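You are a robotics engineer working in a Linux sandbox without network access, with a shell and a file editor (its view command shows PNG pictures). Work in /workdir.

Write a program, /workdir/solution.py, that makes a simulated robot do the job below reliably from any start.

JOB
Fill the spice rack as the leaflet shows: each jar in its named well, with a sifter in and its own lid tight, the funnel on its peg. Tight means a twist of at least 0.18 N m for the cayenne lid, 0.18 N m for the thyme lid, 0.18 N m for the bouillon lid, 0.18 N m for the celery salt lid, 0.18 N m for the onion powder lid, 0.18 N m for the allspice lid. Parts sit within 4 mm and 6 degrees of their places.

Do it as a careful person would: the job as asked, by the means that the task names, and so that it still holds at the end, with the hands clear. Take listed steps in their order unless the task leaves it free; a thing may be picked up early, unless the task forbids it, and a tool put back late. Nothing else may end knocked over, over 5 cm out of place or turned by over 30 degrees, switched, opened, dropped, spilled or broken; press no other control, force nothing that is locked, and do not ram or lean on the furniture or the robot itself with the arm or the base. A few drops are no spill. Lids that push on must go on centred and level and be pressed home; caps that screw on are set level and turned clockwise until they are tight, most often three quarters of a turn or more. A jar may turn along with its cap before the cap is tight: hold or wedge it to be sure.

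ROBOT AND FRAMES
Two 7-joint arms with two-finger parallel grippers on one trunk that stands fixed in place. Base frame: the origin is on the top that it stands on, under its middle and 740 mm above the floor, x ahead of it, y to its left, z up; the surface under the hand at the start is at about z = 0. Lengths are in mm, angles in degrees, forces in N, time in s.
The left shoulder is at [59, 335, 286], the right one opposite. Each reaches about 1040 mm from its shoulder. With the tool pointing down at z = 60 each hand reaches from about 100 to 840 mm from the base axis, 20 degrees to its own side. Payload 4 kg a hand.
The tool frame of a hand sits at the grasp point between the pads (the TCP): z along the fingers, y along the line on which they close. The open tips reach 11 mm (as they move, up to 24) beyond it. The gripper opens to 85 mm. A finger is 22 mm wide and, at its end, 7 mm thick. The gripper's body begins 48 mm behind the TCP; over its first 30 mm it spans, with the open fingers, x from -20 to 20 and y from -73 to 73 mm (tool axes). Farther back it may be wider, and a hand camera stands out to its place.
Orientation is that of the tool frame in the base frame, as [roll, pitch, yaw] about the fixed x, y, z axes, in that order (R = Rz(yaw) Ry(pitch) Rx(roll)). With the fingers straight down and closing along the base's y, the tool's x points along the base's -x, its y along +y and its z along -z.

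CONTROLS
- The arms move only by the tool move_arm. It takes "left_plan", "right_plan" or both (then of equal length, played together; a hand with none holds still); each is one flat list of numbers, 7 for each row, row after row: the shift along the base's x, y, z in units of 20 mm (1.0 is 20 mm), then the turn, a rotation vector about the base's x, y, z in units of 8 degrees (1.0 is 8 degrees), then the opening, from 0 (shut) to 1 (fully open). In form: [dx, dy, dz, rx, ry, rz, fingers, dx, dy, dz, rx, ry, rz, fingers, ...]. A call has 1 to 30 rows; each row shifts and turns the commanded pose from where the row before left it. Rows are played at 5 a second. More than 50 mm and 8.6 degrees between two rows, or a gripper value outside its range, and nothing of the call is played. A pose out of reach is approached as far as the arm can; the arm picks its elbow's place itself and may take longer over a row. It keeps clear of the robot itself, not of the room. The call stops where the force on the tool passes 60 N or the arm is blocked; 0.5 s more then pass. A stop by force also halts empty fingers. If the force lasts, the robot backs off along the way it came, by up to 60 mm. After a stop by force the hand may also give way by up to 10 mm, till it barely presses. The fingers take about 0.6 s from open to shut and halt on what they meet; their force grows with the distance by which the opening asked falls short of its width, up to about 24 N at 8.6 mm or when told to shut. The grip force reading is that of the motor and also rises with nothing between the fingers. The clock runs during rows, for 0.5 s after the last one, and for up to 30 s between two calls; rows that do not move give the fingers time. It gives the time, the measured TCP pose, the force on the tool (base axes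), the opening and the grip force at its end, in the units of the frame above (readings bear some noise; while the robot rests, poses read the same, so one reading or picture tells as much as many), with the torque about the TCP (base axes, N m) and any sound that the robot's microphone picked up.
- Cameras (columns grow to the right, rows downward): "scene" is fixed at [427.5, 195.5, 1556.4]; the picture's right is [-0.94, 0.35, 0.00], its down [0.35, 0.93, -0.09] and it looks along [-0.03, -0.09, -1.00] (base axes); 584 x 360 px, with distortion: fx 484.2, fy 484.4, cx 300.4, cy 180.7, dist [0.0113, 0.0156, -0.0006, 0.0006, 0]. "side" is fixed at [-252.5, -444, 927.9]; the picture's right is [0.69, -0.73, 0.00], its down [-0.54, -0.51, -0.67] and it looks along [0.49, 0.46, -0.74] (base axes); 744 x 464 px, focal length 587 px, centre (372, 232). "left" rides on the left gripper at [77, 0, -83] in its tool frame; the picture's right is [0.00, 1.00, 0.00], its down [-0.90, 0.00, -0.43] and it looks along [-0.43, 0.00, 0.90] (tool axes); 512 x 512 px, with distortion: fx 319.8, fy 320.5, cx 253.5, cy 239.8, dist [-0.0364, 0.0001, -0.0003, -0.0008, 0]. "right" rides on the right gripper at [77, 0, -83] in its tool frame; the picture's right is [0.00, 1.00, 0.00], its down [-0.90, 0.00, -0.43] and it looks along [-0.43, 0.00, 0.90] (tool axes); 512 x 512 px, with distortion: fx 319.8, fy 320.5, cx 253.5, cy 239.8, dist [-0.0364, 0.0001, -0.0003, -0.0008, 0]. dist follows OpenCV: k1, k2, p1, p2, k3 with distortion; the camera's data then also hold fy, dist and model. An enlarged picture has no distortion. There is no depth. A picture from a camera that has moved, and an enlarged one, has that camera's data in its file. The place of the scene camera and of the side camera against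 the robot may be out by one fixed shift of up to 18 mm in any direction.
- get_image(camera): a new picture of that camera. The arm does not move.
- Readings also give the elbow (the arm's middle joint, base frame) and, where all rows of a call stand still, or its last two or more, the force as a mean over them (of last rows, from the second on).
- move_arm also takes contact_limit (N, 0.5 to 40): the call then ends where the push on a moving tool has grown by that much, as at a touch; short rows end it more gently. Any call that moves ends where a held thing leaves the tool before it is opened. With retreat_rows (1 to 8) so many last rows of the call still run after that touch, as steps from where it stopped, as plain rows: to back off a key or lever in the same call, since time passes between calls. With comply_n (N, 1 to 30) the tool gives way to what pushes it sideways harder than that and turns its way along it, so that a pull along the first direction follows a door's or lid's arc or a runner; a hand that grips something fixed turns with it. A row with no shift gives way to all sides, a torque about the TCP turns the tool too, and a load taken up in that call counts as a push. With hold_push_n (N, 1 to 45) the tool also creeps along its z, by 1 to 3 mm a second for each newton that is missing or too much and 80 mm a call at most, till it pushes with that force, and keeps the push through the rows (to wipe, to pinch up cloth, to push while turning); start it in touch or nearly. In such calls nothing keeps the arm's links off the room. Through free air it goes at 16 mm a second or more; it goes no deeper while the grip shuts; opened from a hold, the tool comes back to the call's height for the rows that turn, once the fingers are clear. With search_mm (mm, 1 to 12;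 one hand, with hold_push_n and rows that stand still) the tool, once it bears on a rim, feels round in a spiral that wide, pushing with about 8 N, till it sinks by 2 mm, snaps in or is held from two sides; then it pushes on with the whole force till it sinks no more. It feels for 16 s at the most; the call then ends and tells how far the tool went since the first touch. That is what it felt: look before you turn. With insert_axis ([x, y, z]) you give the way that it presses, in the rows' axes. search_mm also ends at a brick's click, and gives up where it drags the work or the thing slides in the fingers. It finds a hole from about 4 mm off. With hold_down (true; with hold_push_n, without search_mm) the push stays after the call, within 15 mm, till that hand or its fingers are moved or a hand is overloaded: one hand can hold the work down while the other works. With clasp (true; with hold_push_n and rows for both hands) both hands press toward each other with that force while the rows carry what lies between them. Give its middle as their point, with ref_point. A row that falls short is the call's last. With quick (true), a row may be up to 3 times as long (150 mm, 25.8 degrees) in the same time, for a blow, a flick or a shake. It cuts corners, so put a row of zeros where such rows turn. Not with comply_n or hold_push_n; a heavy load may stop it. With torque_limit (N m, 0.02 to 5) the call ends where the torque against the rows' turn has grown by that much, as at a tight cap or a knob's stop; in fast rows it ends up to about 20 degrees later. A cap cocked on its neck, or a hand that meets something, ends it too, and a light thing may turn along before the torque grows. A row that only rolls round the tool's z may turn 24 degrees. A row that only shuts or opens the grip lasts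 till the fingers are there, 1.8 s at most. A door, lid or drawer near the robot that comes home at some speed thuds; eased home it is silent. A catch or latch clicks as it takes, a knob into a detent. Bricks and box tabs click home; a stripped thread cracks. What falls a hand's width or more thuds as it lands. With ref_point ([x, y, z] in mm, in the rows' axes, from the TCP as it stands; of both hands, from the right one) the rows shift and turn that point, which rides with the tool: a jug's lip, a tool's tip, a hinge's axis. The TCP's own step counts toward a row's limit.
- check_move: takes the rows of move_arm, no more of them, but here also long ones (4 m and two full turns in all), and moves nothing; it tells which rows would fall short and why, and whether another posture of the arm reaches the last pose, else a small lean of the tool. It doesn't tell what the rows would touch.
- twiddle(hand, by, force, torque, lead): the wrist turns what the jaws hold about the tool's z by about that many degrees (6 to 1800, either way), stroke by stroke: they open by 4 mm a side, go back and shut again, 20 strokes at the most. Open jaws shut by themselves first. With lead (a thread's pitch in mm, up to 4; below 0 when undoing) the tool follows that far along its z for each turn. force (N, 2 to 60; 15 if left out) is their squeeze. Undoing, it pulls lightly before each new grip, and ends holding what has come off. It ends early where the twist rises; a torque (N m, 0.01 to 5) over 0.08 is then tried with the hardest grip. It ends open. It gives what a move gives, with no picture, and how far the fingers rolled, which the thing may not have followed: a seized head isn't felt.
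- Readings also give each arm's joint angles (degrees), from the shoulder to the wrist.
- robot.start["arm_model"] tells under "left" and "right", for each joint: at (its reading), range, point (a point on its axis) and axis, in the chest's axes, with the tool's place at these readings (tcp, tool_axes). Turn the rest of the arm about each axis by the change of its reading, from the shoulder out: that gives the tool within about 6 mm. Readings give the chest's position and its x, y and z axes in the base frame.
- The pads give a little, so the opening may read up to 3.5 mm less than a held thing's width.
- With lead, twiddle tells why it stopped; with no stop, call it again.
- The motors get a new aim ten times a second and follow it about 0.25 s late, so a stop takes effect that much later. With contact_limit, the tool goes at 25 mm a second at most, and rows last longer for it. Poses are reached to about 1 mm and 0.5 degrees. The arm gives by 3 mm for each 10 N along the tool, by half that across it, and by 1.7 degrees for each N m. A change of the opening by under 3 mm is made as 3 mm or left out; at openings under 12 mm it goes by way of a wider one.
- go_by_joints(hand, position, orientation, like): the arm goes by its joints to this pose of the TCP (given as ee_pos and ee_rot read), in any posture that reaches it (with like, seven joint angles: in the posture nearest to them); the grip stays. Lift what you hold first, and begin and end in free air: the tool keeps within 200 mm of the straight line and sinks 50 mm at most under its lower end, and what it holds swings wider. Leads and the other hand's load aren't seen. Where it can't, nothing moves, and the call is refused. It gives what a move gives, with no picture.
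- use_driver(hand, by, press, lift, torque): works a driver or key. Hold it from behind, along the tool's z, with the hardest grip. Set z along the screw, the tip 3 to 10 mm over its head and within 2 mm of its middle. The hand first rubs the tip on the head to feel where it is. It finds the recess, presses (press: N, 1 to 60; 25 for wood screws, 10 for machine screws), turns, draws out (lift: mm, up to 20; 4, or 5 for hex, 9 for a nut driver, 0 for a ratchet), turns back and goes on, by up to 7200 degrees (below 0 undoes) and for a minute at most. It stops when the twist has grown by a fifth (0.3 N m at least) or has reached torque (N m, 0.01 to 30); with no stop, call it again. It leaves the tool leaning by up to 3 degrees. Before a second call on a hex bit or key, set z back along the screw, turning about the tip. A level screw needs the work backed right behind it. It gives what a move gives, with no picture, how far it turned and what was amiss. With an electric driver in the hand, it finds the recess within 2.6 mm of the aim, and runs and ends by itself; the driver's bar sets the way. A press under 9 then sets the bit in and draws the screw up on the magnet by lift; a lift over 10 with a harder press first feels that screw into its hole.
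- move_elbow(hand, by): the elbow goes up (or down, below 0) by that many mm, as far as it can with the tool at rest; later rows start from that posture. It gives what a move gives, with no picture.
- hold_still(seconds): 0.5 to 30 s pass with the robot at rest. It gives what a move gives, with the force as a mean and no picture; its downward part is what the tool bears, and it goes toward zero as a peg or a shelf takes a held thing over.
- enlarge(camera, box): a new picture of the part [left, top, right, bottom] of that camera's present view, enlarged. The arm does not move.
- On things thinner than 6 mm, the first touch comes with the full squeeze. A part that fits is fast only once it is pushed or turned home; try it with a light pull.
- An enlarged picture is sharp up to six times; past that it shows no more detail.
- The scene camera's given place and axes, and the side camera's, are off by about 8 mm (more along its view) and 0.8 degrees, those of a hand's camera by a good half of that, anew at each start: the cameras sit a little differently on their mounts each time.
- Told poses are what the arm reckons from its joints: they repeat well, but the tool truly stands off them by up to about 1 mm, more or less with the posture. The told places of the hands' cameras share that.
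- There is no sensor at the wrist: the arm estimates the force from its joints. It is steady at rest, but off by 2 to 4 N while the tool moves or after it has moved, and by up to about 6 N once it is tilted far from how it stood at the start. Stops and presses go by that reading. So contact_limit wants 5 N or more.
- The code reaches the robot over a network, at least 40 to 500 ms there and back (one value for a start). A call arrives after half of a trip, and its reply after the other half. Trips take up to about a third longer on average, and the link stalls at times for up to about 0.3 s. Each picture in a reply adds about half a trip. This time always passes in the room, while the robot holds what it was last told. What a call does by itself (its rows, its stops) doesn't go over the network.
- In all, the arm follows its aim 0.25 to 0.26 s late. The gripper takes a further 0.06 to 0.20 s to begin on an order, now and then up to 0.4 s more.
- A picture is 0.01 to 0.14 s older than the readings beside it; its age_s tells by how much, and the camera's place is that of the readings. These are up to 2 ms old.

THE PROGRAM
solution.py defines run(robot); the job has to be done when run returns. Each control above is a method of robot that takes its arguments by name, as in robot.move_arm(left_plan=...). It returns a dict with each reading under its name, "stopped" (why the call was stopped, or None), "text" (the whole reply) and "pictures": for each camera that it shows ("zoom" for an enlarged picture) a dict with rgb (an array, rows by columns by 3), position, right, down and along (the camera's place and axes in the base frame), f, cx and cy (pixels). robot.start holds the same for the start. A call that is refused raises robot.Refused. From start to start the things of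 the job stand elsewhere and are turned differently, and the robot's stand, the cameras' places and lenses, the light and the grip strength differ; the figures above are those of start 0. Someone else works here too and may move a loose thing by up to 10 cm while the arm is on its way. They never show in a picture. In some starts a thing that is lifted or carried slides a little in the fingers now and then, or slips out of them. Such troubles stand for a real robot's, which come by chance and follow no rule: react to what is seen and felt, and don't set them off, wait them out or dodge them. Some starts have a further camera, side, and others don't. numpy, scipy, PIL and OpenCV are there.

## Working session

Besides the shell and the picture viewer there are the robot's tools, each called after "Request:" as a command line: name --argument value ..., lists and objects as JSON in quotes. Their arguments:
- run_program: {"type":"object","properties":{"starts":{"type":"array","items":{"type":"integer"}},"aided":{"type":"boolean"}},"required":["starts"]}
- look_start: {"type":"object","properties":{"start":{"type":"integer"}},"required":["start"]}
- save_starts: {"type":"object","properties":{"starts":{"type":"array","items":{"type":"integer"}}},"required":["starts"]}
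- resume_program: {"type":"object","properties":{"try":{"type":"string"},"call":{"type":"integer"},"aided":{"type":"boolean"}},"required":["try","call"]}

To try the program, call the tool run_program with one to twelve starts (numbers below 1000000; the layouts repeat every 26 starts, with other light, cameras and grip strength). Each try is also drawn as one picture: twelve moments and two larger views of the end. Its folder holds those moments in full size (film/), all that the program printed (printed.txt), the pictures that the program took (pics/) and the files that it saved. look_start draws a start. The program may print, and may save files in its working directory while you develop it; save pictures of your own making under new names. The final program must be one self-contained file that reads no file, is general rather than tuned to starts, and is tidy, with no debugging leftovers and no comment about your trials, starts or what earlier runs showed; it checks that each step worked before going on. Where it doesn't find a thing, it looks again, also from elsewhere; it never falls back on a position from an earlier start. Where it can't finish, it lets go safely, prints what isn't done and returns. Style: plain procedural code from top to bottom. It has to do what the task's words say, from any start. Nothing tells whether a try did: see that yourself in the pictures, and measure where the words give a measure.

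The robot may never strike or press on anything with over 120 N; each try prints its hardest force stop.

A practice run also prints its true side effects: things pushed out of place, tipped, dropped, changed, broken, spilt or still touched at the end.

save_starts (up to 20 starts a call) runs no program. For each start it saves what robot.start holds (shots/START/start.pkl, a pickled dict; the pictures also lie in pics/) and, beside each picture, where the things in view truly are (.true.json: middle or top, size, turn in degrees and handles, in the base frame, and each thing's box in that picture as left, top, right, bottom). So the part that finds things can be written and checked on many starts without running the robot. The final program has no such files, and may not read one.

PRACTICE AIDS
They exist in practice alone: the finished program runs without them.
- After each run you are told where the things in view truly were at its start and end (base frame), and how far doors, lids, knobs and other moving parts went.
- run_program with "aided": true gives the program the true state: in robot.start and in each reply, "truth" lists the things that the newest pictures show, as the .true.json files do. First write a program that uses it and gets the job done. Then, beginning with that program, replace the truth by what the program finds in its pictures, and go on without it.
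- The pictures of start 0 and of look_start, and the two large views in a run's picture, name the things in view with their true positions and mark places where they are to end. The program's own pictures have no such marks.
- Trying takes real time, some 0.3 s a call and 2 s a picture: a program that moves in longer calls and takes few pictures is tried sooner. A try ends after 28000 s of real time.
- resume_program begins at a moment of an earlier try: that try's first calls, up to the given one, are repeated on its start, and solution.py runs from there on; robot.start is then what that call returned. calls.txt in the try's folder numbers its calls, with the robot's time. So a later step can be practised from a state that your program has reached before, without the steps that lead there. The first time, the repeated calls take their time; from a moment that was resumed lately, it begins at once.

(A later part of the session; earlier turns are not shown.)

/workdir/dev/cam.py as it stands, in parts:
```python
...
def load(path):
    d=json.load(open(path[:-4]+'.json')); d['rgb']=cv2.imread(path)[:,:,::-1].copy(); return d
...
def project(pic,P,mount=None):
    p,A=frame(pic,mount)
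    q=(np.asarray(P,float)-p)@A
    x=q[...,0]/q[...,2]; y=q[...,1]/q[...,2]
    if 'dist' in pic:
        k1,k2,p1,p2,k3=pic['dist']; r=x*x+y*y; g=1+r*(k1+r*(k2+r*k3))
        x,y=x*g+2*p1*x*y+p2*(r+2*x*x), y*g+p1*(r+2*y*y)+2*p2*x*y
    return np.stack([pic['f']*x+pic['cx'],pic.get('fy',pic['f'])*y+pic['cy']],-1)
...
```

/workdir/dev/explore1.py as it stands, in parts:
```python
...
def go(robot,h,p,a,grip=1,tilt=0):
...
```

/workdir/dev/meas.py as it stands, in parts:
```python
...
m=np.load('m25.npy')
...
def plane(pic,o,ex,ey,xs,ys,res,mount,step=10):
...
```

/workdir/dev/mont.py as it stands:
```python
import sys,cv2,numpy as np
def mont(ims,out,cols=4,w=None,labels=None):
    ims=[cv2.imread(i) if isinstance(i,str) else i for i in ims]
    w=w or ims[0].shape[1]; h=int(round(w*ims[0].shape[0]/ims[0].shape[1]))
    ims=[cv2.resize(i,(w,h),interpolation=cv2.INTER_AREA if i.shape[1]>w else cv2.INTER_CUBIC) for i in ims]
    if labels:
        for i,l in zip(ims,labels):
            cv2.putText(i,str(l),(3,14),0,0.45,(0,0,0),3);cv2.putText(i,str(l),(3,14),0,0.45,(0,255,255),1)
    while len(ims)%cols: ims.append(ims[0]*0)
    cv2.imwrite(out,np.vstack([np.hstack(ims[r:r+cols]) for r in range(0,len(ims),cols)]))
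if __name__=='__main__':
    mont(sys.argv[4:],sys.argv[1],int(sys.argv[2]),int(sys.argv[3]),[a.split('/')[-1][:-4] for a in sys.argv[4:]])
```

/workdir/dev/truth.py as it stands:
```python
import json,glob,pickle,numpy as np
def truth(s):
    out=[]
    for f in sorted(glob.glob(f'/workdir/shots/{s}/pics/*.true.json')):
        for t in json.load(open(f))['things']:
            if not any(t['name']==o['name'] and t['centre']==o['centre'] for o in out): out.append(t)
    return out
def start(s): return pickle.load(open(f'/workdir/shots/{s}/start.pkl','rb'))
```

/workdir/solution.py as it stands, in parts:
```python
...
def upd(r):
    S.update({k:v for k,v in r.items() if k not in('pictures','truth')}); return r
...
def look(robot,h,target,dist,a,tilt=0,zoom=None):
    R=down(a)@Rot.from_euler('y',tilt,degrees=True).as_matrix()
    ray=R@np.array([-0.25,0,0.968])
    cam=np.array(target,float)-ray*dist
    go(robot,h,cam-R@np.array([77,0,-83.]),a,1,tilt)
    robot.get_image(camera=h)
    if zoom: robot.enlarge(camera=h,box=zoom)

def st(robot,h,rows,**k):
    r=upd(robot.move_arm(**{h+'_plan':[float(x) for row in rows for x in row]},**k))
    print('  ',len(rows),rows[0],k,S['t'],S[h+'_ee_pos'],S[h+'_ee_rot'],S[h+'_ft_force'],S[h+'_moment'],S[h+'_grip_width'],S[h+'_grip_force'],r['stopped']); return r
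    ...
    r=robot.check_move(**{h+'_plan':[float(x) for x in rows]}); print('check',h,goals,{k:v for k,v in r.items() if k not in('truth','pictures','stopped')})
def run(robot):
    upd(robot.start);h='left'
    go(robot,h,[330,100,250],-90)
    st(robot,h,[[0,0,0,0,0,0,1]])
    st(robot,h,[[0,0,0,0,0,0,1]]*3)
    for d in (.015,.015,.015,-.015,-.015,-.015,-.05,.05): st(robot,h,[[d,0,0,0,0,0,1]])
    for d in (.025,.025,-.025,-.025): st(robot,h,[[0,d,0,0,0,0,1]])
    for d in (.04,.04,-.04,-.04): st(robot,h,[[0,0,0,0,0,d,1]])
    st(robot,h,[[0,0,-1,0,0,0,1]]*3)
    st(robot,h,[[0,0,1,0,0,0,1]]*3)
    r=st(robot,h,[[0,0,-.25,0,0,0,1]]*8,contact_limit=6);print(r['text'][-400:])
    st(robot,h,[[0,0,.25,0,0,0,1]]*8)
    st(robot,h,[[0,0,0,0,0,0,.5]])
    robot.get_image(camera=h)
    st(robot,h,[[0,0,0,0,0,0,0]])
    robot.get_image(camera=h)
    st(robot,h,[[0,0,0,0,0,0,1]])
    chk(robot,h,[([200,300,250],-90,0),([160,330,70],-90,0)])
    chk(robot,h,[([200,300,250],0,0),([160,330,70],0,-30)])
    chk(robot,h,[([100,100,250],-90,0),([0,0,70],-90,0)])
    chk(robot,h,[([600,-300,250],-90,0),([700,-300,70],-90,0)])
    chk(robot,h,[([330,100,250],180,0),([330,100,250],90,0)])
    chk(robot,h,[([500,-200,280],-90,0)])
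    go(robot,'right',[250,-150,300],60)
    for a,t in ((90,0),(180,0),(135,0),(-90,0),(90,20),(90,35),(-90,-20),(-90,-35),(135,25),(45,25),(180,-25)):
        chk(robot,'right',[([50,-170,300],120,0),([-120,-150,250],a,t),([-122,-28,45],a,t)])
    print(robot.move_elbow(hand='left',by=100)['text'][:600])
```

```bash
cd /workdir; d=$(ls -d runs/* | tail -1); echo $d; cut -c1-700 $d/printed.txt
```

```text
runs/007_start20
left go [330. 100. 250.] -90 -> [331.3, 103.1, 248.4] [179.9, -1.6, -88.7] rel -50 [-3.8, 15.8, -52.7, 106.5, 12.9, 63.2, 35.3] [0.6, 12.5, -1.2] [-1.54, 0.23, 0.34] None 3.2
   1 [0, 0, 0, 0, 0, 0, 1] {} 4.0 [331.4, 102.6, 248.3] [179.9, -1.8, -88.7] [0.5, 12.4, -0.9] [-1.54, 0.25, 0.32] 85.2 0.1 None
   3 [0, 0, 0, 0, 0, 0, 1] {} 5.2 [331.5, 102.6, 248.3] [179.9, -1.8, -88.8] [0.6, 12.3, -0.9] [-1.5, 0.25, 0.3] 85.2 0.1 None
   1 [0.015, 0, 0, 0, 0, 0, 1] {} 6.0 [331.5, 102.6, 248.3] [179.9, -1.8, -88.8] [0.5, 12.2, -0.9] [-1.52, 0.25, 0.3] 85.2 0.0 None
   1 [0.015, 0, 0, 0, 0, 0, 1] {} 6.9 [331.5, 102.6, 248.3] [179.9, -1.8, -88.8] [0.4, 12.2, -0.7] [-1.51, 0.22, 0.27] 85.2 0.0 None
   1 [0.015, 0, 0, 0, 0, 0, 1] {} 7.7 [331.7, 102.8, 248.3] [180.0, -1.8, -88.8] [0.3, 12.2, -0.7] [-1.53, 0.19, 0.28] 85.2 0.1 None
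   1 [-0.015, 0, 0, 0, 0, 0, 1] {} 8.5 [331.7, 102.7, 248.3] [180.0, -1.8, -88.8] [0.5, 12.2, -0.7] [-1.53, 0.26, 0.29] 85.2 0.1 None
   1 [-0.015, 0, 0, 0, 0, 0, 1] {} 9.3 [331.7, 102.7, 248.3] [180.0, -1.8, -88.8] [0.3, 12.2, -0.7] [-1.51, 0.21, 0.29] 85.2 0.0 None
   1 [-0.015, 0, 0, 0, 0, 0, 1] {} 10.1 [331.7, 102.7, 248.3] [180.0, -1.8, -88.8] [0.3, 12.2, -0.8] [-1.51, 0.19, 0.3] 85.2 0.0 None
   1 [-0.05, 0, 0, 0, 0, 0, 1] {} 11.1 [330.9, 102.3, 248.2] [179.9, -1.9, -88.7] [0.9, 12.7, -0.5] [-1.55, 0.23, 0.38] 85.2 0.2 None
   1 [0.05, 0, 0, 0, 0, 0, 1] {} 11.9 [331.2, 102.5, 248.3] [179.9, -1.8, -88.7] [0.6, 12.5, -0.5] [-1.54, 0.22, 0.34] 85.2 0.0 None
   1 [0, 0.025, 0, 0, 0, 0, 1] {} 12.7 [331.2, 102.5, 248.2] [179.9, -1.8, -88.7] [0.6, 12.5, -0.4] [-1.54, 0.22, 0.33] 85.2 0.0 None
   1 [0, 0.025, 0, 0, 0, 0, 1] {} 13.5 [331.4, 103.3, 248.7] [180.0, -1.7, -88.9] [0.1, 10.8, -0.4] [-1.36, 0.12, 0.29] 85.2 0.0 None
   1 [0, -0.025, 0, 0, 0, 0, 1] {} 14.3 [331.4, 102.7, 248.3] [180.0, -1.8, -88.8] [0.1, 11.6, -0.5] [-1.49, 0.11, 0.36] 85.2 0.1 None
   1 [0, -0.025, 0, 0, 0, 0, 1] {} 15.1 [331.4, 102.7, 248.3] [180.0, -1.8, -88.8] [0.3, 11.6, -0.6] [-1.48, 0.13, 0.37] 85.2 0.0 None
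   1 [0, 0, 0, 0, 0, 0.04, 1] {} 16.1 [331.3, 102.3, 248.3] [179.9, -1.9, -88.5] [-0.1, 11.3, -0.5] [-1.5, 0.1, 0.27] 85.2 0.1 None
   1 [0, 0, 0, 0, 0, 0.04, 1] {} 17.0 [331.2, 102.1, 248.3] [179.9, -1.9, -88.5] [-0.1, 11.3, -0.3] [-1.5, 0.08, 0.31] 85.2 0.0 None
   1 [0, 0, 0, 0, 0, -0.04, 1] {} 17.8 [331.2, 102.1, 248.3] [179.9, -1.9, -88.5] [0.1, 11.3, -0.3] [-1.52, 0.12, 0.29] 85.2 0.0 None
   1 [0, 0, 0, 0, 0, -0.04, 1] {} 18.6 [331.4, 102.4, 248.3] [179.9, -1.8, -88.8] [0.1, 11.3, -0.9] [-1.52, 0.01, 0.29] 85.2 0.1 None
   3 [0, 0, -1, 0, 0, 0, 1] {} 19.8 [330.3, 100.2, 188.6] [-180.0, -0.1, -89.8] [-0.2, 2.0, -0.7] [-0.42, 0.04, 0.01] 85.2 0.1 None
   3 [0, 0, 1, 0, 0, 0, 1] {} 21.0 [326.1, 107.5, 236.0] [177.6, 3.2, -89.8] [-3.0, 6.5, -30.0] [1.0, 0.86, -0.13] 85.2 0.0 None
   8 [0, 0, -0.25, 0, 0, 0, 1] {'contact_limit': 6} 23.2 [330.9, 99.9, 209.0] [-179.8, 0.0, -90.1] [-2.0, 1.6, -3.5] [-0.2, -0.21, 0.14] 85.2 0.1 None
_ee_rot: [179.5, 0.0, 179.9]
right_ft_force: [2.6, 0.5, 0.2]
right_moment: [0.03, 0.12, -0.13]
right_grip_width: 85.2
right_grip_force: 0.5
right_joint angles: [38.2, 16.8, -6.5, 81.2, 1.5, 81.8, 135.2]
right_elbow: [158.0, -259.9, 689.0]
left joints allow a turn about the tool's z of: [200.0, -230.0]
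chest position: [0.2, 0.0, 285.7]
chest axes: [[1.0, 0.0, 0.0], [0.0, 1.0, 0.0], [0.0, 0.0, 1.0]]
   8 [0, 0, 0.25, 0, 0, 0, 1] {} 25.4 [326.9, 106.4, 236.1] [177.8, 2.8, -89.7] [-0.8, 7.4, -30.7] [0.9, 1.2, 0.05] 85.2 0.0 None
   1 [0, 0, 0, 0, 0, 0, 0.5] {} 27.2 [326.8, 106.9, 236.1] [177.7, 2.8, -90.0] [-0.9, 6.8, -29.7] [0.97, 1.18, 0.09] 42.8 0.0 None
   1 [0, 0, 0, 0, 0, 0, 0] {} 29.1 [326.6, 106.3, 236.1] [177.7, 2.8, -89.8] [-1.2, 7.2, -29.7] [0.88, 1.17, 0.03] 0.0 20.5 None
   1 [0, 0, 0, 0, 0, 0, 1] {} 30.7 [326.4, 106.6, 236.4] [177.7, 2.8, -89.8] [-1.6, 6.6, -29.2] [0.91, 1.12, 0.04] 85.2 0.1 None
check left [([200, 300, 250], -90, 0), ([160, 330, 70], -90, 0)] {'text': "left hand would fall short: row 2 (row 2: the arm would meet the robot's body; short by 126.0 mm and 0.0 degrees; no clear posture reaches the last pose from here)", 'left hand would fall short': "row 2 (row 2: the arm would meet the robot's body; short by 126.0 mm and 0.0 degrees; no clear posture reaches the last pose from here)"}
check left [([200, 300, 250], 0, 0), ([160, 330, 70], 0, -30)] {'text': 'every row is in reach', 'every row is in reach': ''}
check left [([100, 100, 250], -90, 0), ([0, 0, 70], -90, 0)] {'text': "left hand would fall short: row 2 (row 2: the arm would meet the robot's body; short by 87.0 mm and 0.0 degrees; no clear posture reaches the last pose from here)", 'left hand would fall short': "row 2 (row 2: the arm would meet the robot's body; short by 87.0 mm and 0.0 degrees; no clear posture reaches the last pose from here)"}
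check left [([600, -300, 250], -90, 0), ([700, -300, 70], -90, 0)] {'text': 'left hand would fall short: row 1, 2 (row 1: the arm would meet the other arm; short by 424.0 mm and 3.0 degrees; no clear posture reaches the last pose from here)', 'left hand would fall short': 'row 1, 2 (row 1: the arm would meet the other arm; short by 424.0 mm and 3.0 degrees; no clear posture reaches the last pose from here)'}
check left [([330, 100, 250], 180, 0), ([330, 100, 250], 90, 0)] {'text': 'every row is in reach', 'every row is in reach': ''}
check left [([500, -200, 280], -90, 0)] {'text': 'left hand would fall short: row 1 (row 1: the arm would meet the other arm; short by 287.0 mm and 3.0 degrees; no clear posture reaches the last pose from here; it does with the tool turned by [0.0, -30.0, 1.0] degrees about the base axes)', 'left hand would fall short': 'row 1 (row 1: the arm would meet the other arm; short by 287.0 mm and 3.0 degrees; no clear posture reaches the last pose from here; it does with the tool turned by [0.0, -30.0, 1.0] degrees about the base axes)'}
right go [ 250. -150.  300.] 60 -> [244.6, -152.1, 280.7] [-175.2, -0.8, 60.1] rel 17 [39.7, -4.3, 1.6, 116.1, -4.9, 69.4, 23.8] [1.0, 2.3, -1.8] [-0.37, 0.1, -0.05] None 35.3
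check right [([50, -170, 300], 120, 0), ([-120, -150, 250], 90, 0), ([-122, -28, 45], 90, 0)] {'text': 'every row is in reach', 'every row is in reach': ''}
check right [([50, -170, 300], 120, 0), ([-120, -150, 250], 180, 0), ([-122, -28, 45], 180, 0)] {'text': 'every row is in reach', 'every row is in reach': ''}
check right [([50, -170, 300], 120, 0), ([-120, -150, 250], 135, 0), ([-122, -28, 45], 135, 0)] {'text': 'every row is in reach', 'every row is in reach': ''}
check right [([50, -170, 300], 120, 0), ([-120, -150, 250], -90, 0), ([-122, -28, 45], -90, 0)] {'text': "right hand would fall short: row 3 (row 3: the arm would meet the robot's body; short by 66.0 mm and 0.0 degrees; another posture of the arm reaches the last pose)", 'right hand would fall short': "row 3 (row 3: the arm would meet the robot's body; short by 66.0 mm and 0.0 degrees; another posture of the arm reaches the last pose)"}
check right [([50, -170, 300], 120, 0), ([-120, -150, 250], 90, 20), ([-122, -28, 45], 90, 20)] {'text': 'every row is in reach', 'every row is in reach': ''}
check right [([50, -170, 300], 120, 0), ([-120, -150, 250], 90, 35), ([-122, -28, 45], 90, 35)] {'text': 'right hand would fall short: row 3 (row 3: joint 4 at its end (1 is at the shoulder); short by 144.0 mm and 0.0 degrees; no clear posture reaches the last pose from here; it does with the tool turned by [11.0, -9.0, -6.0] degrees about the base axes)', 'right hand would fall short': 'row 3 (row 3: joint 4 at its end (1 is at the shoulder); short by 144.0 mm and 0.0 degrees; no clear posture reaches the last pose from here; it does with the tool turned by [11.0, -9.0, -6.0] degrees about the base axes)'}
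check right [([50, -170, 300], 120, 0), ([-120, -150, 250], -90, -20), ([-122, -28, 45], -90, -20)] {'text': 'every row is in reach', 'every row is in reach': ''}
check right [([50, -170, 300], 120, 0), ([-120, -150, 250], -90, -35), ([-122, -28, 45], -90, -35)] {'text': 'right hand would fall short: row 3 (row 3: joint 4 at its end (1 is at the shoulder); short by 151.0 mm and 0.0 degrees; no clear posture reaches the last pose from here; it does with the tool turned by [0.0, -12.0, -9.0] degrees about the base axes)', 'right hand would fall short': 'row 3 (row 3: joint 4 at its end (1 is at the shoulder); short by 151.0 mm and 0.0 degrees; no clear posture reaches the last pose from here; it does with the tool turned by [0.0, -12.0, -9.0] degrees about the base axes)'}
check right [([50, -170, 300], 120, 0), ([-120, -150, 250], 135, 25), ([-122, -28, 45], 135, 25)] {'text': 'right hand would fall short: row 3 (row 3: joint 4 at its end (1 is at the shoulder); short by 156.0 mm and 0.0 degrees; no clear posture reaches the last pose from here; it does with the tool turned by [-1.0, -14.0, -5.0] degrees about the base axes)', 'right hand would fall short': 'row 3 (row 3: joint 4 at its end (1 is at the shoulder); short by 156.0 mm and 0.0 degrees; no clear posture reaches the last pose from here; it does with the tool turned by [-1.0, -14.0, -5.0] degrees about the base axes)'}
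check right [([50, -170, 300], 120, 0), ([-120, -150, 250], 45, 25), ([-122, -28, 45], 45, 25)] {'text': 'every row is in reach', 'every row is in reach': ''}
check right [([50, -170, 300], 120, 0), ([-120, -150, 250], 180, -25), ([-122, -28, 45], 180, -25)] {'text': 'every row is in reach', 'every row is in reach': ''}
t: 37.8
left_ee_pos: [330.1, 99.8, 249.5]
left_ee_rot: [-179.9, -0.1, -89.9]
left_ft_force: [0.3, 1.7, 0.0]
left_moment: [-0.23, 0.19, 0.04]
left_grip_width: 85.2
left_grip_force: 0.1
left_joint angles: [7.1, 13.9, -40.5, 105.6, 10.0, 64.0, 38.7]
left_elbow: [156.9, 325.1, 695.0]
left hand out of reach, approached as far as the arm can: row 1
right_ee_pos: [244.9, -151.9, 280.7]
right_ee_rot: [-175.2, -0.7, 60.2]
right_ft_force: [1.0, 2.3, -1.9]
right_moment: [-0.39, 0.15, -0.05]
right_grip_width: 85.2
right_grip_force: 0.0
right_joint angles: [39.8, -4.2, 1.6, 115.9, -4.9, 69.4, 23.9]
right_e
```

```bash
cd /workdir; ls runs/007_start20/film; python3 dev/mont.py v/a.png 2 700 runs/007_start20/film/{04,08}*.png
```

```text
00_0s.png
01_5s.png
02_5s.png
03_11s.png
04_16s.png
05_16s.png
06_23s.png
07_23s.png
08_29s.png
09_35s.png
10_35s.png
11_38s.png
```

View /workdir/v/a.png

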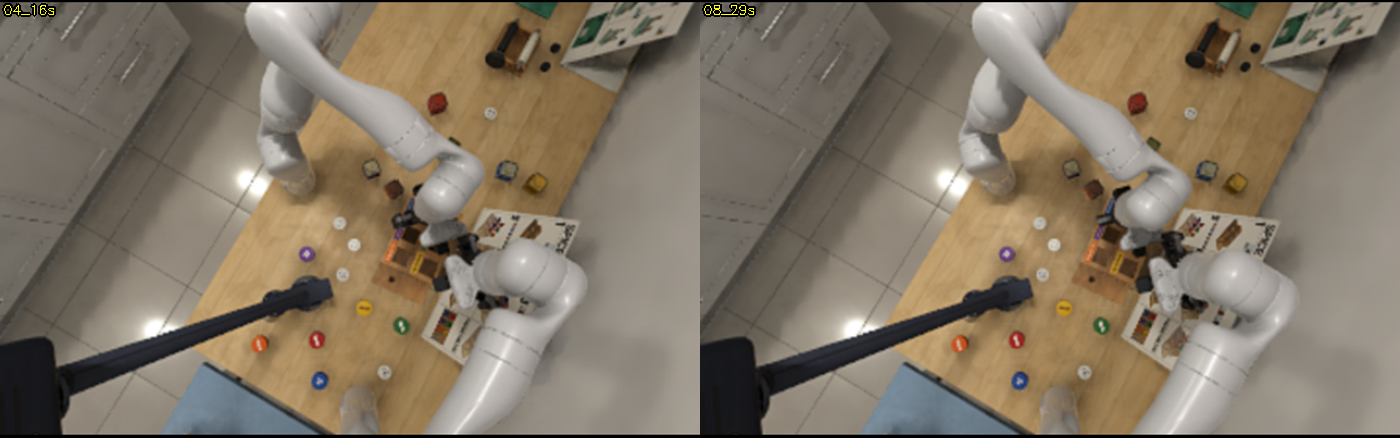

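```bash
cd /workdir/dev
python3 -c "
from meas import *
from truth import *
o=[]
C=[]
for s in range(66):
  for c in ('side','scene'):
    p=start(s)['pictures'][c]; C.append((abs(p['along'][1]),s,c,p['position']))
C.sort(reverse=True)
for _,s,c,pos in C[:8]:
    pic=start(s)['pictures'][c]; print(s,c,pos)
    o.append(plane(pic,[0,0,0],[1,0,0],[0,0,1],(-400,200),(-50,750),1.5,None,step=50))
mont(o,'../v/a.png',4)
"
```

```text
61 side [ -39.1 1235.5  683.4]
2 side [ 406.2 -826.9  655.5]
1 side [117.8 946.8 688.8]
18 side [ 22.7 961.7 653.2]
11 side [419.6 862.7 925.3]
10 side [104.4 851.2 668.3]
22 side [321.4 720.6 670. ]
9 side [ 295.1 -647.8  668.5]
```

View /workdir/v/a.png

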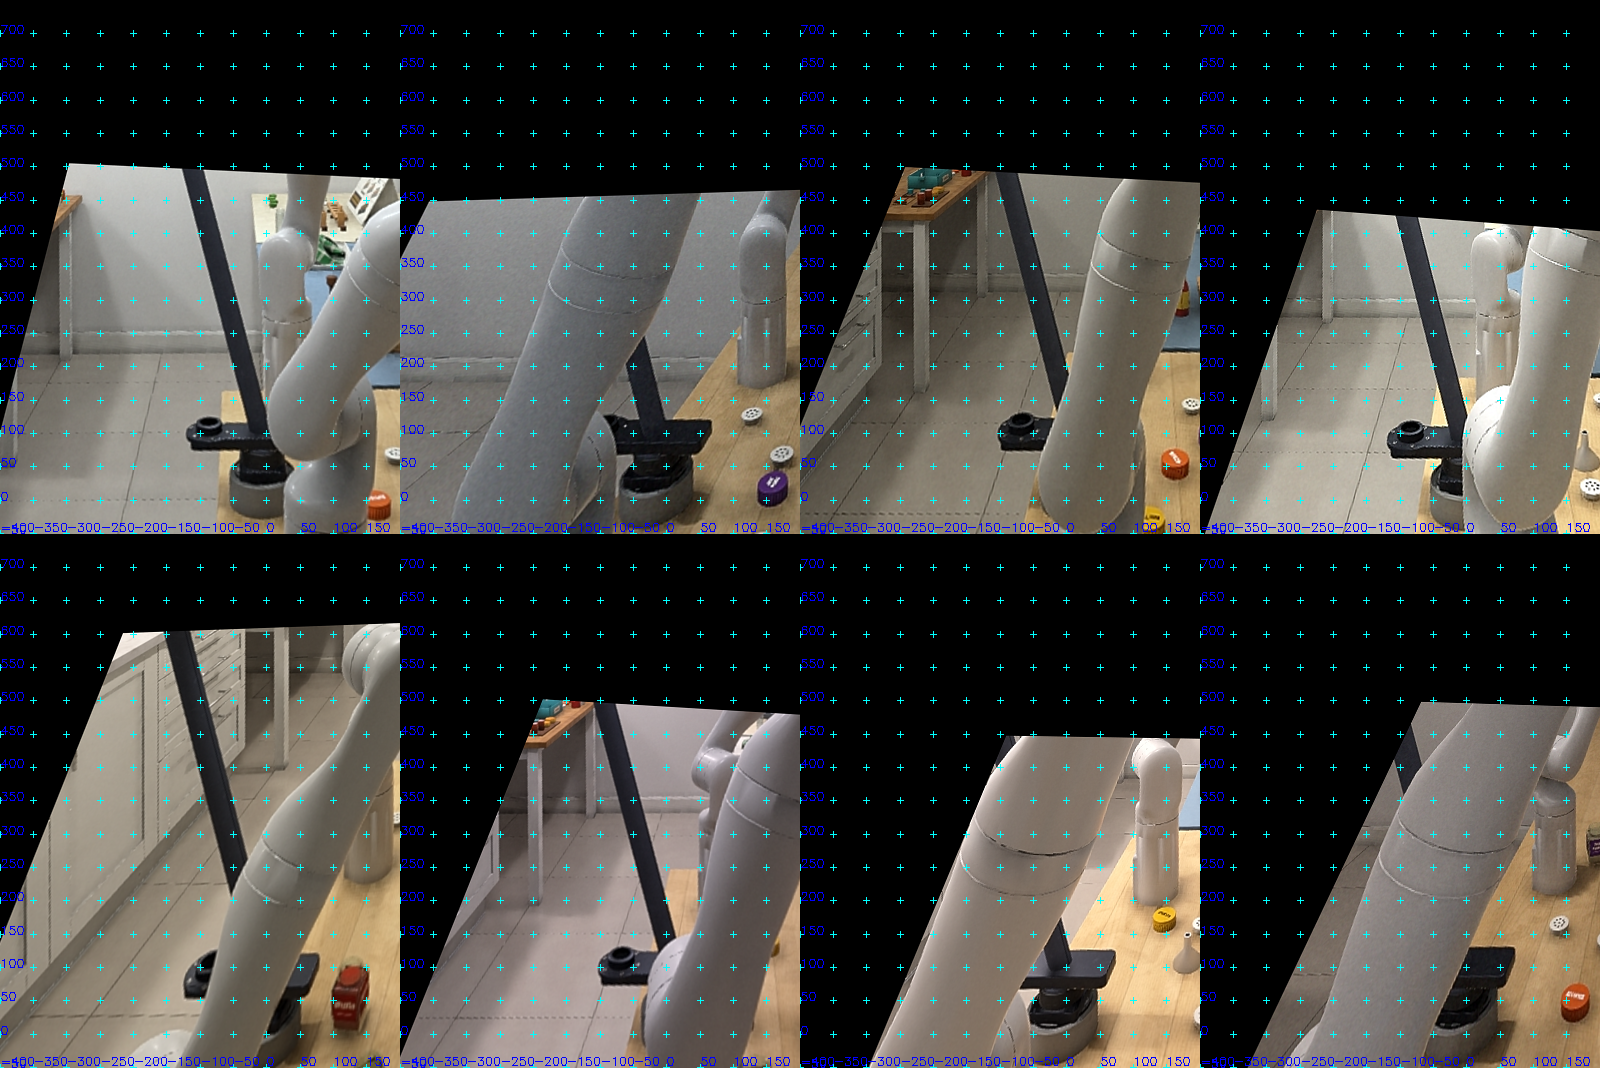

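```bash
cd /workdir; python3 - <<'E'
s=open('solution.py').read()
s=s[:s.index('def run(')]
s+='''
def run(robot):
    upd(robot.start);h='left'
    go(robot,h,[330,150,250],0)
    st(robot,h,[[0,0,0,0,0,0,1]])
    st(robot,h,[[0,0,0,0,0,0,1]]*3)
    for d in (.015,.015,.015,.015,-.015,-.015,-.015,-.015,-.05,.05): st(robot,h,[[d,0,0,0,0,0,1]])
    for d in (.025,.025,-.025,-.025): st(robot,h,[[0,d,0,0,0,0,1]])
    for d in (.04,.04,-.04,-.04): st(robot,h,[[0,0,0,0,0,d,1]])
    for k in range(2):
      st(robot,h,[[0,0,-1,0,0,0,1]]*3)
      st(robot,h,[[0,0,1,0,0,0,1]]*3)
      st(robot,h,[[0,0,-.1,0,0,0,1]]*5)
      st(robot,h,[[0,0,.1,0,0,0,1]]*5)
    go(robot,'right',[330,-200,370],-90,1,-64)
    robot.get_image(camera='right')
    st(robot,h,[[0,0,0,0,0,0,.52]])
    go(robot,h,[330,150,250],-90,.52)
    robot.get_image(camera='right')
    st(robot,h,[[0,0,0,0,0,0,1]])
    robot.get_image(camera='right')
    go(robot,'right',[330,-400,370],0)
    look(robot,'left',[-20,0,80],350,90,-20)
    look(robot,'left',[-20,0,80],400,20,-25)
    go(robot,h,[330,400,350],0)
    look(robot,'right',[-20,0,80],350,-60,-25)
    look(robot,'right',[600,-260,80],420,-110,-30)
'''
open('solution.py','w').write(s)
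E
```

```text
(no output)
```

Request:
run_program --starts '[25]'

```text
start 25: the program ran to its end; ended at 85 s after 47 calls; force stops 0; side effects: none; picture: runs/008_start25/film.png
truly, at the start (base frame, mm): spice rack middle [369.0, -55.0, 31.0], turned -84.0 degrees; cayenne jar middle [457.0, 142.0, 41.0], turned 116.0 degrees; jar sifter middle [456.0, 353.0, 8.0], turned -169.0 degrees; thyme jar middle [340.0, 407.0, 41.0], turned -83.0 degrees; jar sifter middle [385.0, 152.0, 8.0], turned 12.0 degrees; bouillon jar middle [155.0, 360.0, 41.0], turned -8.0 degrees; jar sifter middle [350.0, 218.0, 8.0], turned -132.0 degrees; celery salt jar middle [430.0, 232.0, 41.0], turned 132.0 degrees; jar sifter middle [520.0, -456.0, 8.0], turned 2.0 degrees; onion powder jar middle [231.0, 312.0, 41.0], turned -138.0 degrees; jar sifter middle [189.0, -67.0, 8.0], turned 84.0 degrees; allspice jar middle [170.0, 184.0, 41.0], turned 10.0 degrees; jar sifter middle [112.0, -91.0, 8.0], turned 109.0 degrees; spice funnel middle [208.0, 83.0, 25.0], turned -162.0 degrees; cayenne lid middle [594.0, -420.0, 11.0], turned 109.0 degrees; thyme lid middle [174.0, -223.0, 11.0], turned -70.0 degrees
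truly, at the end (base frame, mm): spice rack middle [369.0, -55.0, 31.0], turned -84.0 degrees; cayenne jar middle [457.0, 142.0, 41.0], turned 116.0 degrees; jar sifter middle [456.0, 353.0, 8.0], turned -169.0 degrees; thyme jar middle [340.0, 407.0, 41.0], turned -83.0 degrees; jar sifter middle [385.0, 152.0, 8.0], turned 12.0 degrees; bouillon jar middle [155.0, 360.0, 41.0], turned -8.0 degrees; jar sifter middle [350.0, 218.0, 8.0], turned -132.0 degrees; celery salt jar middle [430.0, 232.0, 41.0], turned 132.0 degrees; jar sifter middle [520.0, -456.0, 8.0], turned 2.0 degrees; onion powder jar middle [231.0, 312.0, 41.0], turned -138.0 degrees; jar sifter middle [189.0, -67.0, 8.0], turned 84.0 degrees; allspice jar middle [170.0, 184.0, 41.0], turned 10.0 degrees; jar sifter middle [112.0, -91.0, 8.0], turned 109.0 degrees; spice funnel middle [208.0, 83.0, 25.0], turned -162.0 degrees; cayenne lid middle [594.0, -420.0, 11.0], turned 109.0 degrees; thyme lid middle [174.0, -223.0, 11.0], turned -70.0 degrees
.0, 148.7, 240.8] [179.9, 0.1, 0.3] [2.4, 0.0, -0.1] [-0.19, 0.15, -0.04] 85.1 0.0 None
   5 [0, 0, 0.1, 0, 0, 0, 1] {} 33.5 [329.8, 149.2, 251.2] [179.8, 0.1, 0.3] [2.7, 0.8, -1.6] [-0.28, 0.42, -0.13] 85.1 0.1 None
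   3 [0, 0, -1, 0, 0, 0, 1] {} 35.1 [329.3, 149.3, 191.1] [179.9, 0.2, 0.3] [2.2, 0.4, -0.2] [-0.21, 0.29, -0.07] 85.1 0.0 None
   3 [0, 0, 1, 0, 0, 0, 1] {} 36.6 [329.4, 148.7, 251.5] [179.8, 0.0, 0.3] [2.1, 0.9, -0.2] [-0.3, 0.25, -0.09] 85.1 0.0 None
   5 [0, 0, -0.1, 0, 0, 0, 1] {} 38.4 [329.7, 148.8, 241.1] [179.9, 0.1, 0.3] [2.3, 0.5, -0.4] [-0.25, 0.29, -0.05] 85.1 0.0 None
   5 [0, 0, 0.1, 0, 0, 0, 1] {} 40.3 [329.2, 149.3, 251.3] [179.8, 0.1, 0.3] [2.3, -0.8, -0.5] [-0.25, 0.42, -0.06] 85.1 0.0 None
right go [ 330. -200.  370.] -90 -> [330.7, -201.1, 370.9] [-179.7, 64.0, -90.1] rel -116 [24.8, 13.1, 64.5, 121.6, -53.7, 105.9, -34.2] [4.3, -1.0, -2.3] [0.66, 0.16, 0.25] None 45.3
   1 [0, 0, 0, 0, 0, 0, 0.52] {} 47.3 [329.2, 149.4, 251.0] [179.9, 0.1, 0.3] [2.2, -0.8, -0.6] [-0.26, 0.41, -0.05] 43.9 0.0 None
left go [330. 150. 250.] -90 -> [330.5, 149.2, 249.6] [-179.7, -0.1, -90.3] rel -56 [41.9, 5.9, 9.2, 111.7, -1.0, 62.2, 58.1] [2.6, 1.0, 0.0] [-0.26, 0.36, -0.07] None 50.8
   1 [0, 0, 0, 0, 0, 0, 1] {} 52.9 [330.5, 149.2, 249.5] [-179.7, -0.1, -90.1] [2.5, 1.0, -0.1] [-0.26, 0.35, -0.06] 85.1 0.1 None
right go [ 330. -400.  370.] 0 -> [329.6, -399.7, 370.3] [179.8, -0.1, -0.2] rel 15 [34.0, -8.3, 41.7, 100.5, 5.7, 85.6, 6.8] [-0.7, -2.1, 0.8] [0.42, -0.01, -0.03] None 58.5
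left go [-20.          97.35552518 316.78216089] 90 -> [-20.3, 98.3, 317.4] [179.6, 19.7, 89.7] rel -161 [100.6, -22.3, -12.4, 123.8, 3.6, 59.9, 156.1] [1.2, 1.2, -2.6] [-0.53, 0.07, 0.06] None 64.8
left go [120.3952969  51.0997091 345.9786088] 20 -> [27.0, 81.2, 326.3] [-180.0, 21.6, -172.2] rel 98 [71.5, 2.1, -48.2, 105.7, 18.5, 86.7, 49.0] [2.8, -0.6, -0.4] [-0.22, 0.4, -0.09] None 70.0
left go [330. 400. 350.] 0 -> [331.4, 401.4, 350.1] [179.9, 0.3, 0.0] rel -15 [10.7, -4.9, 23.4, 102.9, 2.0, 81.9, 12.3] [1.0, 0.4, -0.9] [-0.33, 0.14, 0.0] None 76.6
right go [  38.81099156 -101.86362542  307.39604018] -60 -> [38.7, -103.1, 308.0] [-180.0, 24.7, -60.3] rel -155 [30.4, -28.2, -18.3, 129.2, -33.8, 72.8, -98.6] [2.3, -1.8, -0.9] [0.45, 0.23, 0.02] None 80.0
right go [ 536.3744335  -434.80980727  346.21117965] -110 -> [537.7, -434.5, 345.3] [180.0, 30.4, -109.7] rel -98 [-4.8, 29.7, 44.7, 74.8, -47.3, 98.1, -62.2] [0.3, -0.8, -1.4] [0.26, 0.02, -0.21] None 84.6
```

```bash
cd /workdir; d=$(ls -d runs/* | tail -1); echo $d; cut -c1-150 $d/printed.txt | head -32; ls $d/pics/*.png; python3 dev/mont.py v/a.png 4 440 $(ls $d/pics/*.png | grep -v 000_)
```

```text
runs/008_start25
left go [330. 150. 250.] 0 -> [329.4, 148.7, 251.0] [179.8, 0.1, 0.3] rel 34 [48.5, 5.9, 16.6, 111.6, -2.1, 62.8, -31.4] [1.5, -0.3, -0.7] [-0.2, 0.27
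   1 [0, 0, 0, 0, 0, 0, 1] {} 6.8 [329.6, 149.0, 251.1] [179.8, 0.1, 0.3] [1.4, -0.3, -0.6] [-0.23, 0.2, 0.14] 85.1 0.1 None
   3 [0, 0, 0, 0, 0, 0, 1] {} 8.2 [329.7, 149.0, 251.1] [179.8, 0.1, 0.3] [1.6, -0.2, -0.6] [-0.24, 0.23, 0.15] 85.1 0.0 None
   1 [0.015, 0, 0, 0, 0, 0, 1] {} 9.2 [329.7, 149.0, 251.1] [179.8, 0.1, 0.3] [1.6, -0.3, -0.5] [-0.24, 0.23, 0.14] 85.1 0.0 None
   1 [0.015, 0, 0, 0, 0, 0, 1] {} 10.3 [329.6, 149.0, 251.1] [179.8, 0.1, 0.3] [1.5, -0.2, -0.5] [-0.24, 0.22, 0.14] 85.1 0.1 None
   1 [0.015, 0, 0, 0, 0, 0, 1] {} 11.3 [330.9, 149.4, 251.1] [179.8, 0.1, 0.3] [1.6, 0.5, 0.2] [-0.43, 0.17, 0.09] 85.1 0.0 None
   1 [0.015, 0, 0, 0, 0, 0, 1] {} 12.4 [330.8, 149.3, 251.0] [179.8, 0.1, 0.3] [1.6, 0.4, 0.1] [-0.41, 0.18, 0.1] 85.1 0.0 None
   1 [-0.015, 0, 0, 0, 0, 0, 1] {} 13.4 [330.8, 149.3, 251.0] [179.8, 0.1, 0.3] [1.6, 0.5, 0.3] [-0.42, 0.18, 0.1] 85.1 0.0 None
   1 [-0.015, 0, 0, 0, 0, 0, 1] {} 14.5 [330.8, 149.3, 251.0] [179.8, 0.1, 0.3] [1.5, 0.4, 0.2] [-0.41, 0.17, 0.1] 85.1 0.0 None
   1 [-0.015, 0, 0, 0, 0, 0, 1] {} 15.5 [329.6, 149.2, 251.0] [179.8, 0.1, 0.3] [1.7, -0.5, 0.4] [-0.22, 0.04, 0.05] 85.1 0.0 None
   1 [-0.015, 0, 0, 0, 0, 0, 1] {} 16.6 [329.6, 149.3, 251.0] [179.8, 0.1, 0.3] [1.9, -0.3, 0.3] [-0.24, 0.08, 0.05] 85.1 0.0 None
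   1 [-0.05, 0, 0, 0, 0, 0, 1] {} 17.6 [328.7, 149.2, 250.9] [179.8, 0.1, 0.3] [2.6, -0.5, -0.5] [-0.23, 0.26, 0.13] 85.1 0.0 None
   1 [0.05, 0, 0, 0, 0, 0, 1] {} 18.6 [329.8, 149.4, 251.0] [179.8, 0.1, 0.3] [1.6, 0.1, 0.2] [-0.21, 0.09, -0.09] 85.1 0.1 None
   1 [0, 0.025, 0, 0, 0, 0, 1] {} 19.7 [329.8, 149.3, 251.0] [179.8, 0.1, 0.3] [1.6, 0.2, 0.3] [-0.22, 0.09, -0.09] 85.1 0.1 None
   1 [0, 0.025, 0, 0, 0, 0, 1] {} 20.8 [329.9, 150.4, 250.9] [179.8, 0.1, 0.3] [1.6, -0.2, -0.1] [-0.15, 0.16, -0.06] 85.1 0.1 None
   1 [0, -0.025, 0, 0, 0, 0, 1] {} 21.9 [329.7, 149.2, 251.1] [179.8, 0.1, 0.3] [1.3, 0.3, 0.6] [-0.19, 0.13, 0.07] 85.1 0.1 None
   1 [0, -0.025, 0, 0, 0, 0, 1] {} 22.9 [329.8, 149.3, 251.0] [179.8, 0.1, 0.3] [1.2, 0.3, 0.6] [-0.19, 0.12, 0.08] 85.1 0.0 None
   1 [0, 0, 0, 0, 0, 0.04, 1] {} 23.9 [329.8, 149.3, 251.1] [179.8, 0.1, 0.3] [1.3, 0.2, 0.5] [-0.19, 0.14, 0.08] 85.1 0.1 None
   1 [0, 0, 0, 0, 0, 0.04, 1] {} 24.9 [329.8, 149.3, 251.0] [179.8, 0.1, 0.8] [1.3, 0.2, 1.4] [-0.25, 0.2, -0.06] 85.1 0.0 None
   1 [0, 0, 0, 0, 0, -0.04, 1] {} 26.0 [329.8, 149.3, 251.0] [179.8, 0.1, 0.3] [1.1, 0.0, 0.7] [-0.14, 0.1, 0.0] 85.1 0.1 None
   1 [0, 0, 0, 0, 0, -0.04, 1] {} 27.0 [329.8, 149.3, 251.0] [179.8, 0.1, 0.3] [1.1, 0.1, 0.7] [-0.15, 0.1, -0.01] 85.1 0.0 None
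   3 [0, 0, -1, 0, 0, 0, 1] {} 28.4 [329.3, 149.1, 190.9] [179.9, 0.2, 0.3] [2.2, -0.1, -0.2] [0.0, 0.16, 0.06] 85.1 0.0 None
   3 [0, 0, 1, 0, 0, 0, 1] {} 29.9 [329.9, 149.1, 251.3] [179.8, 0.0, 0.3] [1.1, 0.4, -1.1] [-0.28, 0.23, 0.03] 85.1 0.0 None
   5 [0, 0, -0.1, 0, 0, 0, 1] {} 31.7 [330.0, 148.7, 240.8] [179.9, 0.1, 0.3] [2.4, 0.0, -0.1] [-0.19, 0.15, -0.04] 85.1 0.0 None
   5 [0, 0, 0.1, 0, 0, 0, 1] {} 33.5 [329.8, 149.2, 251.2] [179.8, 0.1, 0.3] [2.7, 0.8, -1.6] [-0.28, 0.42, -0.13] 85.1 0.1 None
   3 [0, 0, -1, 0, 0, 0, 1] {} 35.1 [329.3, 149.3, 191.1] [179.9, 0.2, 0.3] [2.2, 0.4, -0.2] [-0.21, 0.29, -0.07] 85.1 0.0 None
   3 [0, 0, 1, 0, 0, 0, 1] {} 36.6 [329.4, 148.7, 251.5] [179.8, 0.0, 0.3] [2.1, 0.9, -0.2] [-0.3, 0.25, -0.09] 85.1 0.0 None
   5 [0, 0, -0.1, 0, 0, 0, 1] {} 38.4 [329.7, 148.8, 241.1] [179.9, 0.1, 0.3] [2.3, 0.5, -0.4] [-0.25, 0.29, -0.05] 85.1 0.0 None
   5 [0, 0, 0.1, 0, 0, 0, 1] {} 40.3 [329.2, 149.3, 251.3] [179.8, 0.1, 0.3] [2.3, -0.8, -0.5] [-0.25, 0.42, -0.06] 85.1 0.0 None
right go [ 330. -200.  370.] -90 -> [330.7, -201.1, 370.9] [-179.7, 64.0, -90.1] rel -116 [24.8, 13.1, 64.5, 121.6, -53.7, 105.9, -34.2] [4.3, -1.0, -
   1 [0, 0, 0, 0, 0, 0, 0.52] {} 47.3 [329.2, 149.4, 251.0] [179.9, 0.1, 0.3] [2.2, -0.8, -0.6] [-0.26, 0.41, -0.05] 43.9 0.0 None
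left go [330. 150. 250.] -90 -> [330.5, 149.2, 249.6] [-179.7, -0.1, -90.3] rel -56 [41.9, 5.9, 9.2, 111.7, -1.0, 62.2, 58.1] [2.6, 1.0, 0.0] [-0.26, 
runs/008_start25/pics/000_left.png
runs/008_start25/pics/000_right.png
runs/008_start25/pics/000_scene.png
runs/008_start25/pics/000_side.png
runs/008_start25/pics/039_right.png
runs/008_start25/pics/043_right.png
runs/008_start25/pics/045_right.png
runs/008_start25/pics/050_left.png
runs/008_start25/pics/054_left.png
runs/008_start25/pics/058_right.png
runs/008_start25/pics/061_right.png
```

View /workdir/v/a.png

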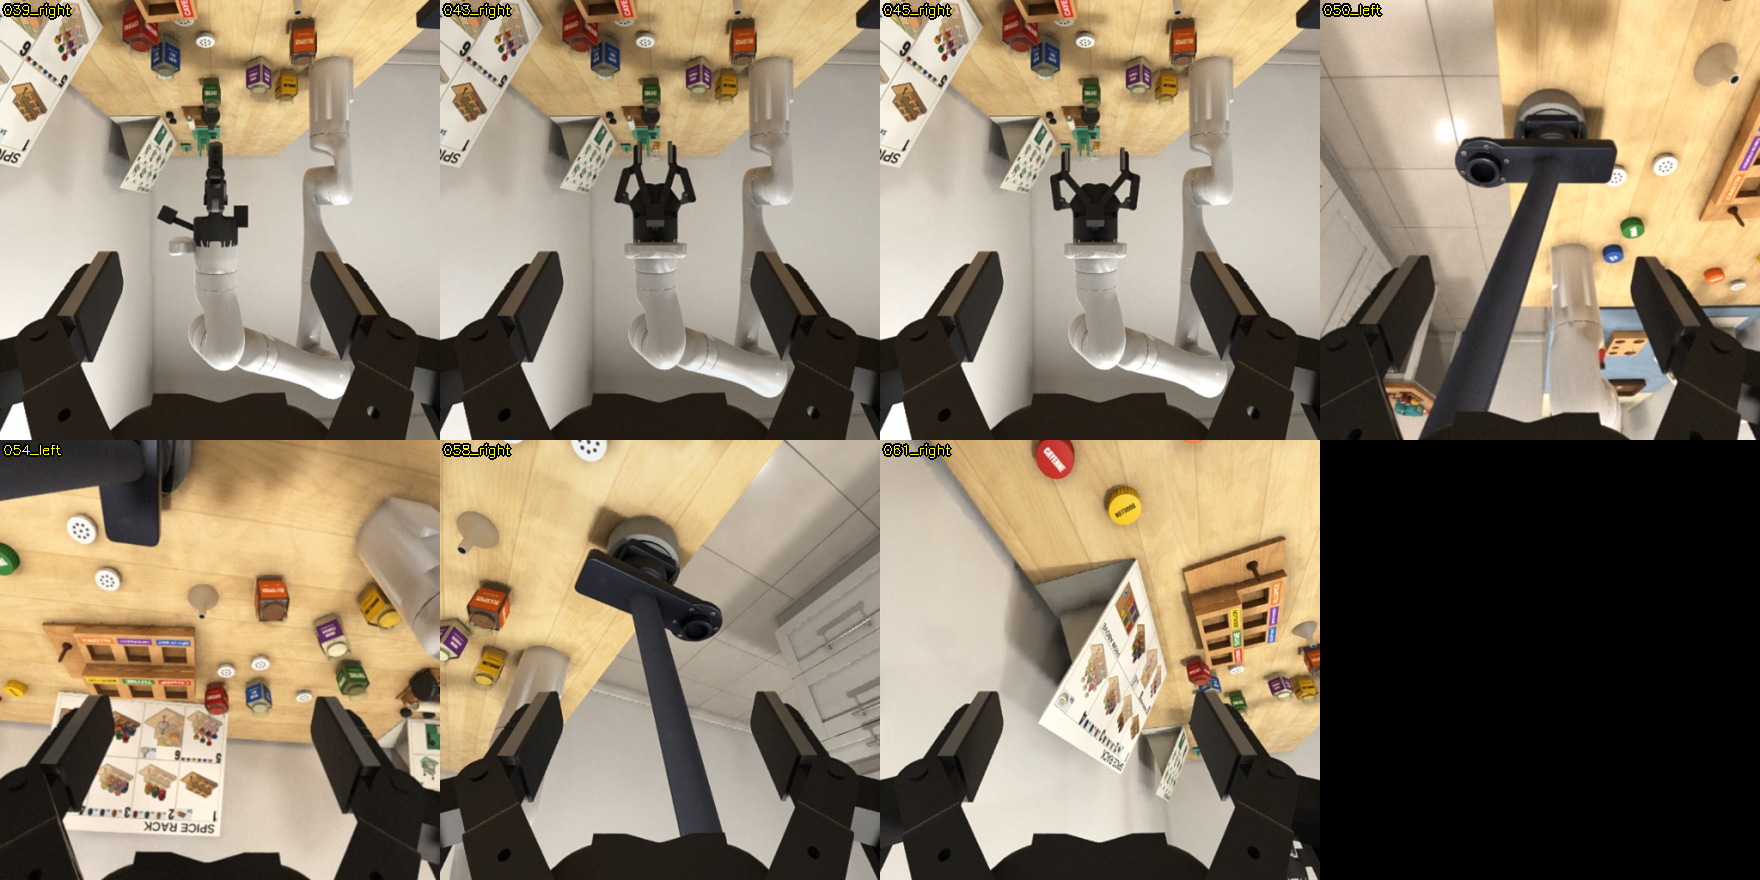

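```bash
cd /workdir/dev; python3 -c "
from meas import *
P='../runs/008_start25/pics/'
o=[]
o.append(plane(load(P+'039_right.png'),[329.2,149.3,251.3],[1,0,0],[0,0,1],(-120,120),(-40,260),.5,m[1],step=20))
o.append(plane(load(P+'043_right.png'),[330.5,149.2,249.6],[1,0,0],[0,0,1],(-120,120),(-40,260),.5,m[1],step=20))
o.append(plane(load(P+'050_left.png'),[0,0,105],[0,-1,0],[1,0,0],(-120,120),(-160,140),.5,m[0],step=20))
o.append(plane(load(P+'058_right.png'),[0,0,105],[0,-1,0],[1,0,0],(-120,120),(-160,140),.5,m[1],step=20))
o=[np.clip(255*(i/255.)**.6,0,255).astype(np.uint8) for i in o]
mont(o,'../v/a.png',4,460)
from scipy.optimize import least_squares
def tri(obs):
    f=lambda X:np.concatenate([project(load(p),X,m[h])-uv for p,h,uv in obs]); s=least_squares(f,[500,0,100]); print(s.x.round(1),s.fun.round(1))
k=512/440
tri([(P+'061_right.png',1,np.array([1137-880,560-440])*k),(P+'054_left.png',0,np.array([60,692-440])*k),('../runs/004_start25/pics/010_left.png',0,np.array([1099-1024,282]))])
tri([(P+'054_left.png',0,np.array([228,703-440])*k),('../runs/004_start25/pics/007_left.png',0,np.array([800-512,408])),('../runs/004_start25/pics/002_left.png',0,np.array([164,351]))])
tri([(P+'061_right.png',1,np.array([1123-880,772-440])*k),(P+'054_left.png',0,np.array([219,836-440])*k)])
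"
```

```text
[ 535.2 -231.3    2.2] [ 0.7 -0.6  0.3 -0.4 -0.   0.9]
[541.8 188.   -3.4] [ 1.5  2.3  0.5 -0.1 -0.1 -1.9]
[680.3 180.9 264.1] [-0.1  0.6 -0.1 -0.5]
```

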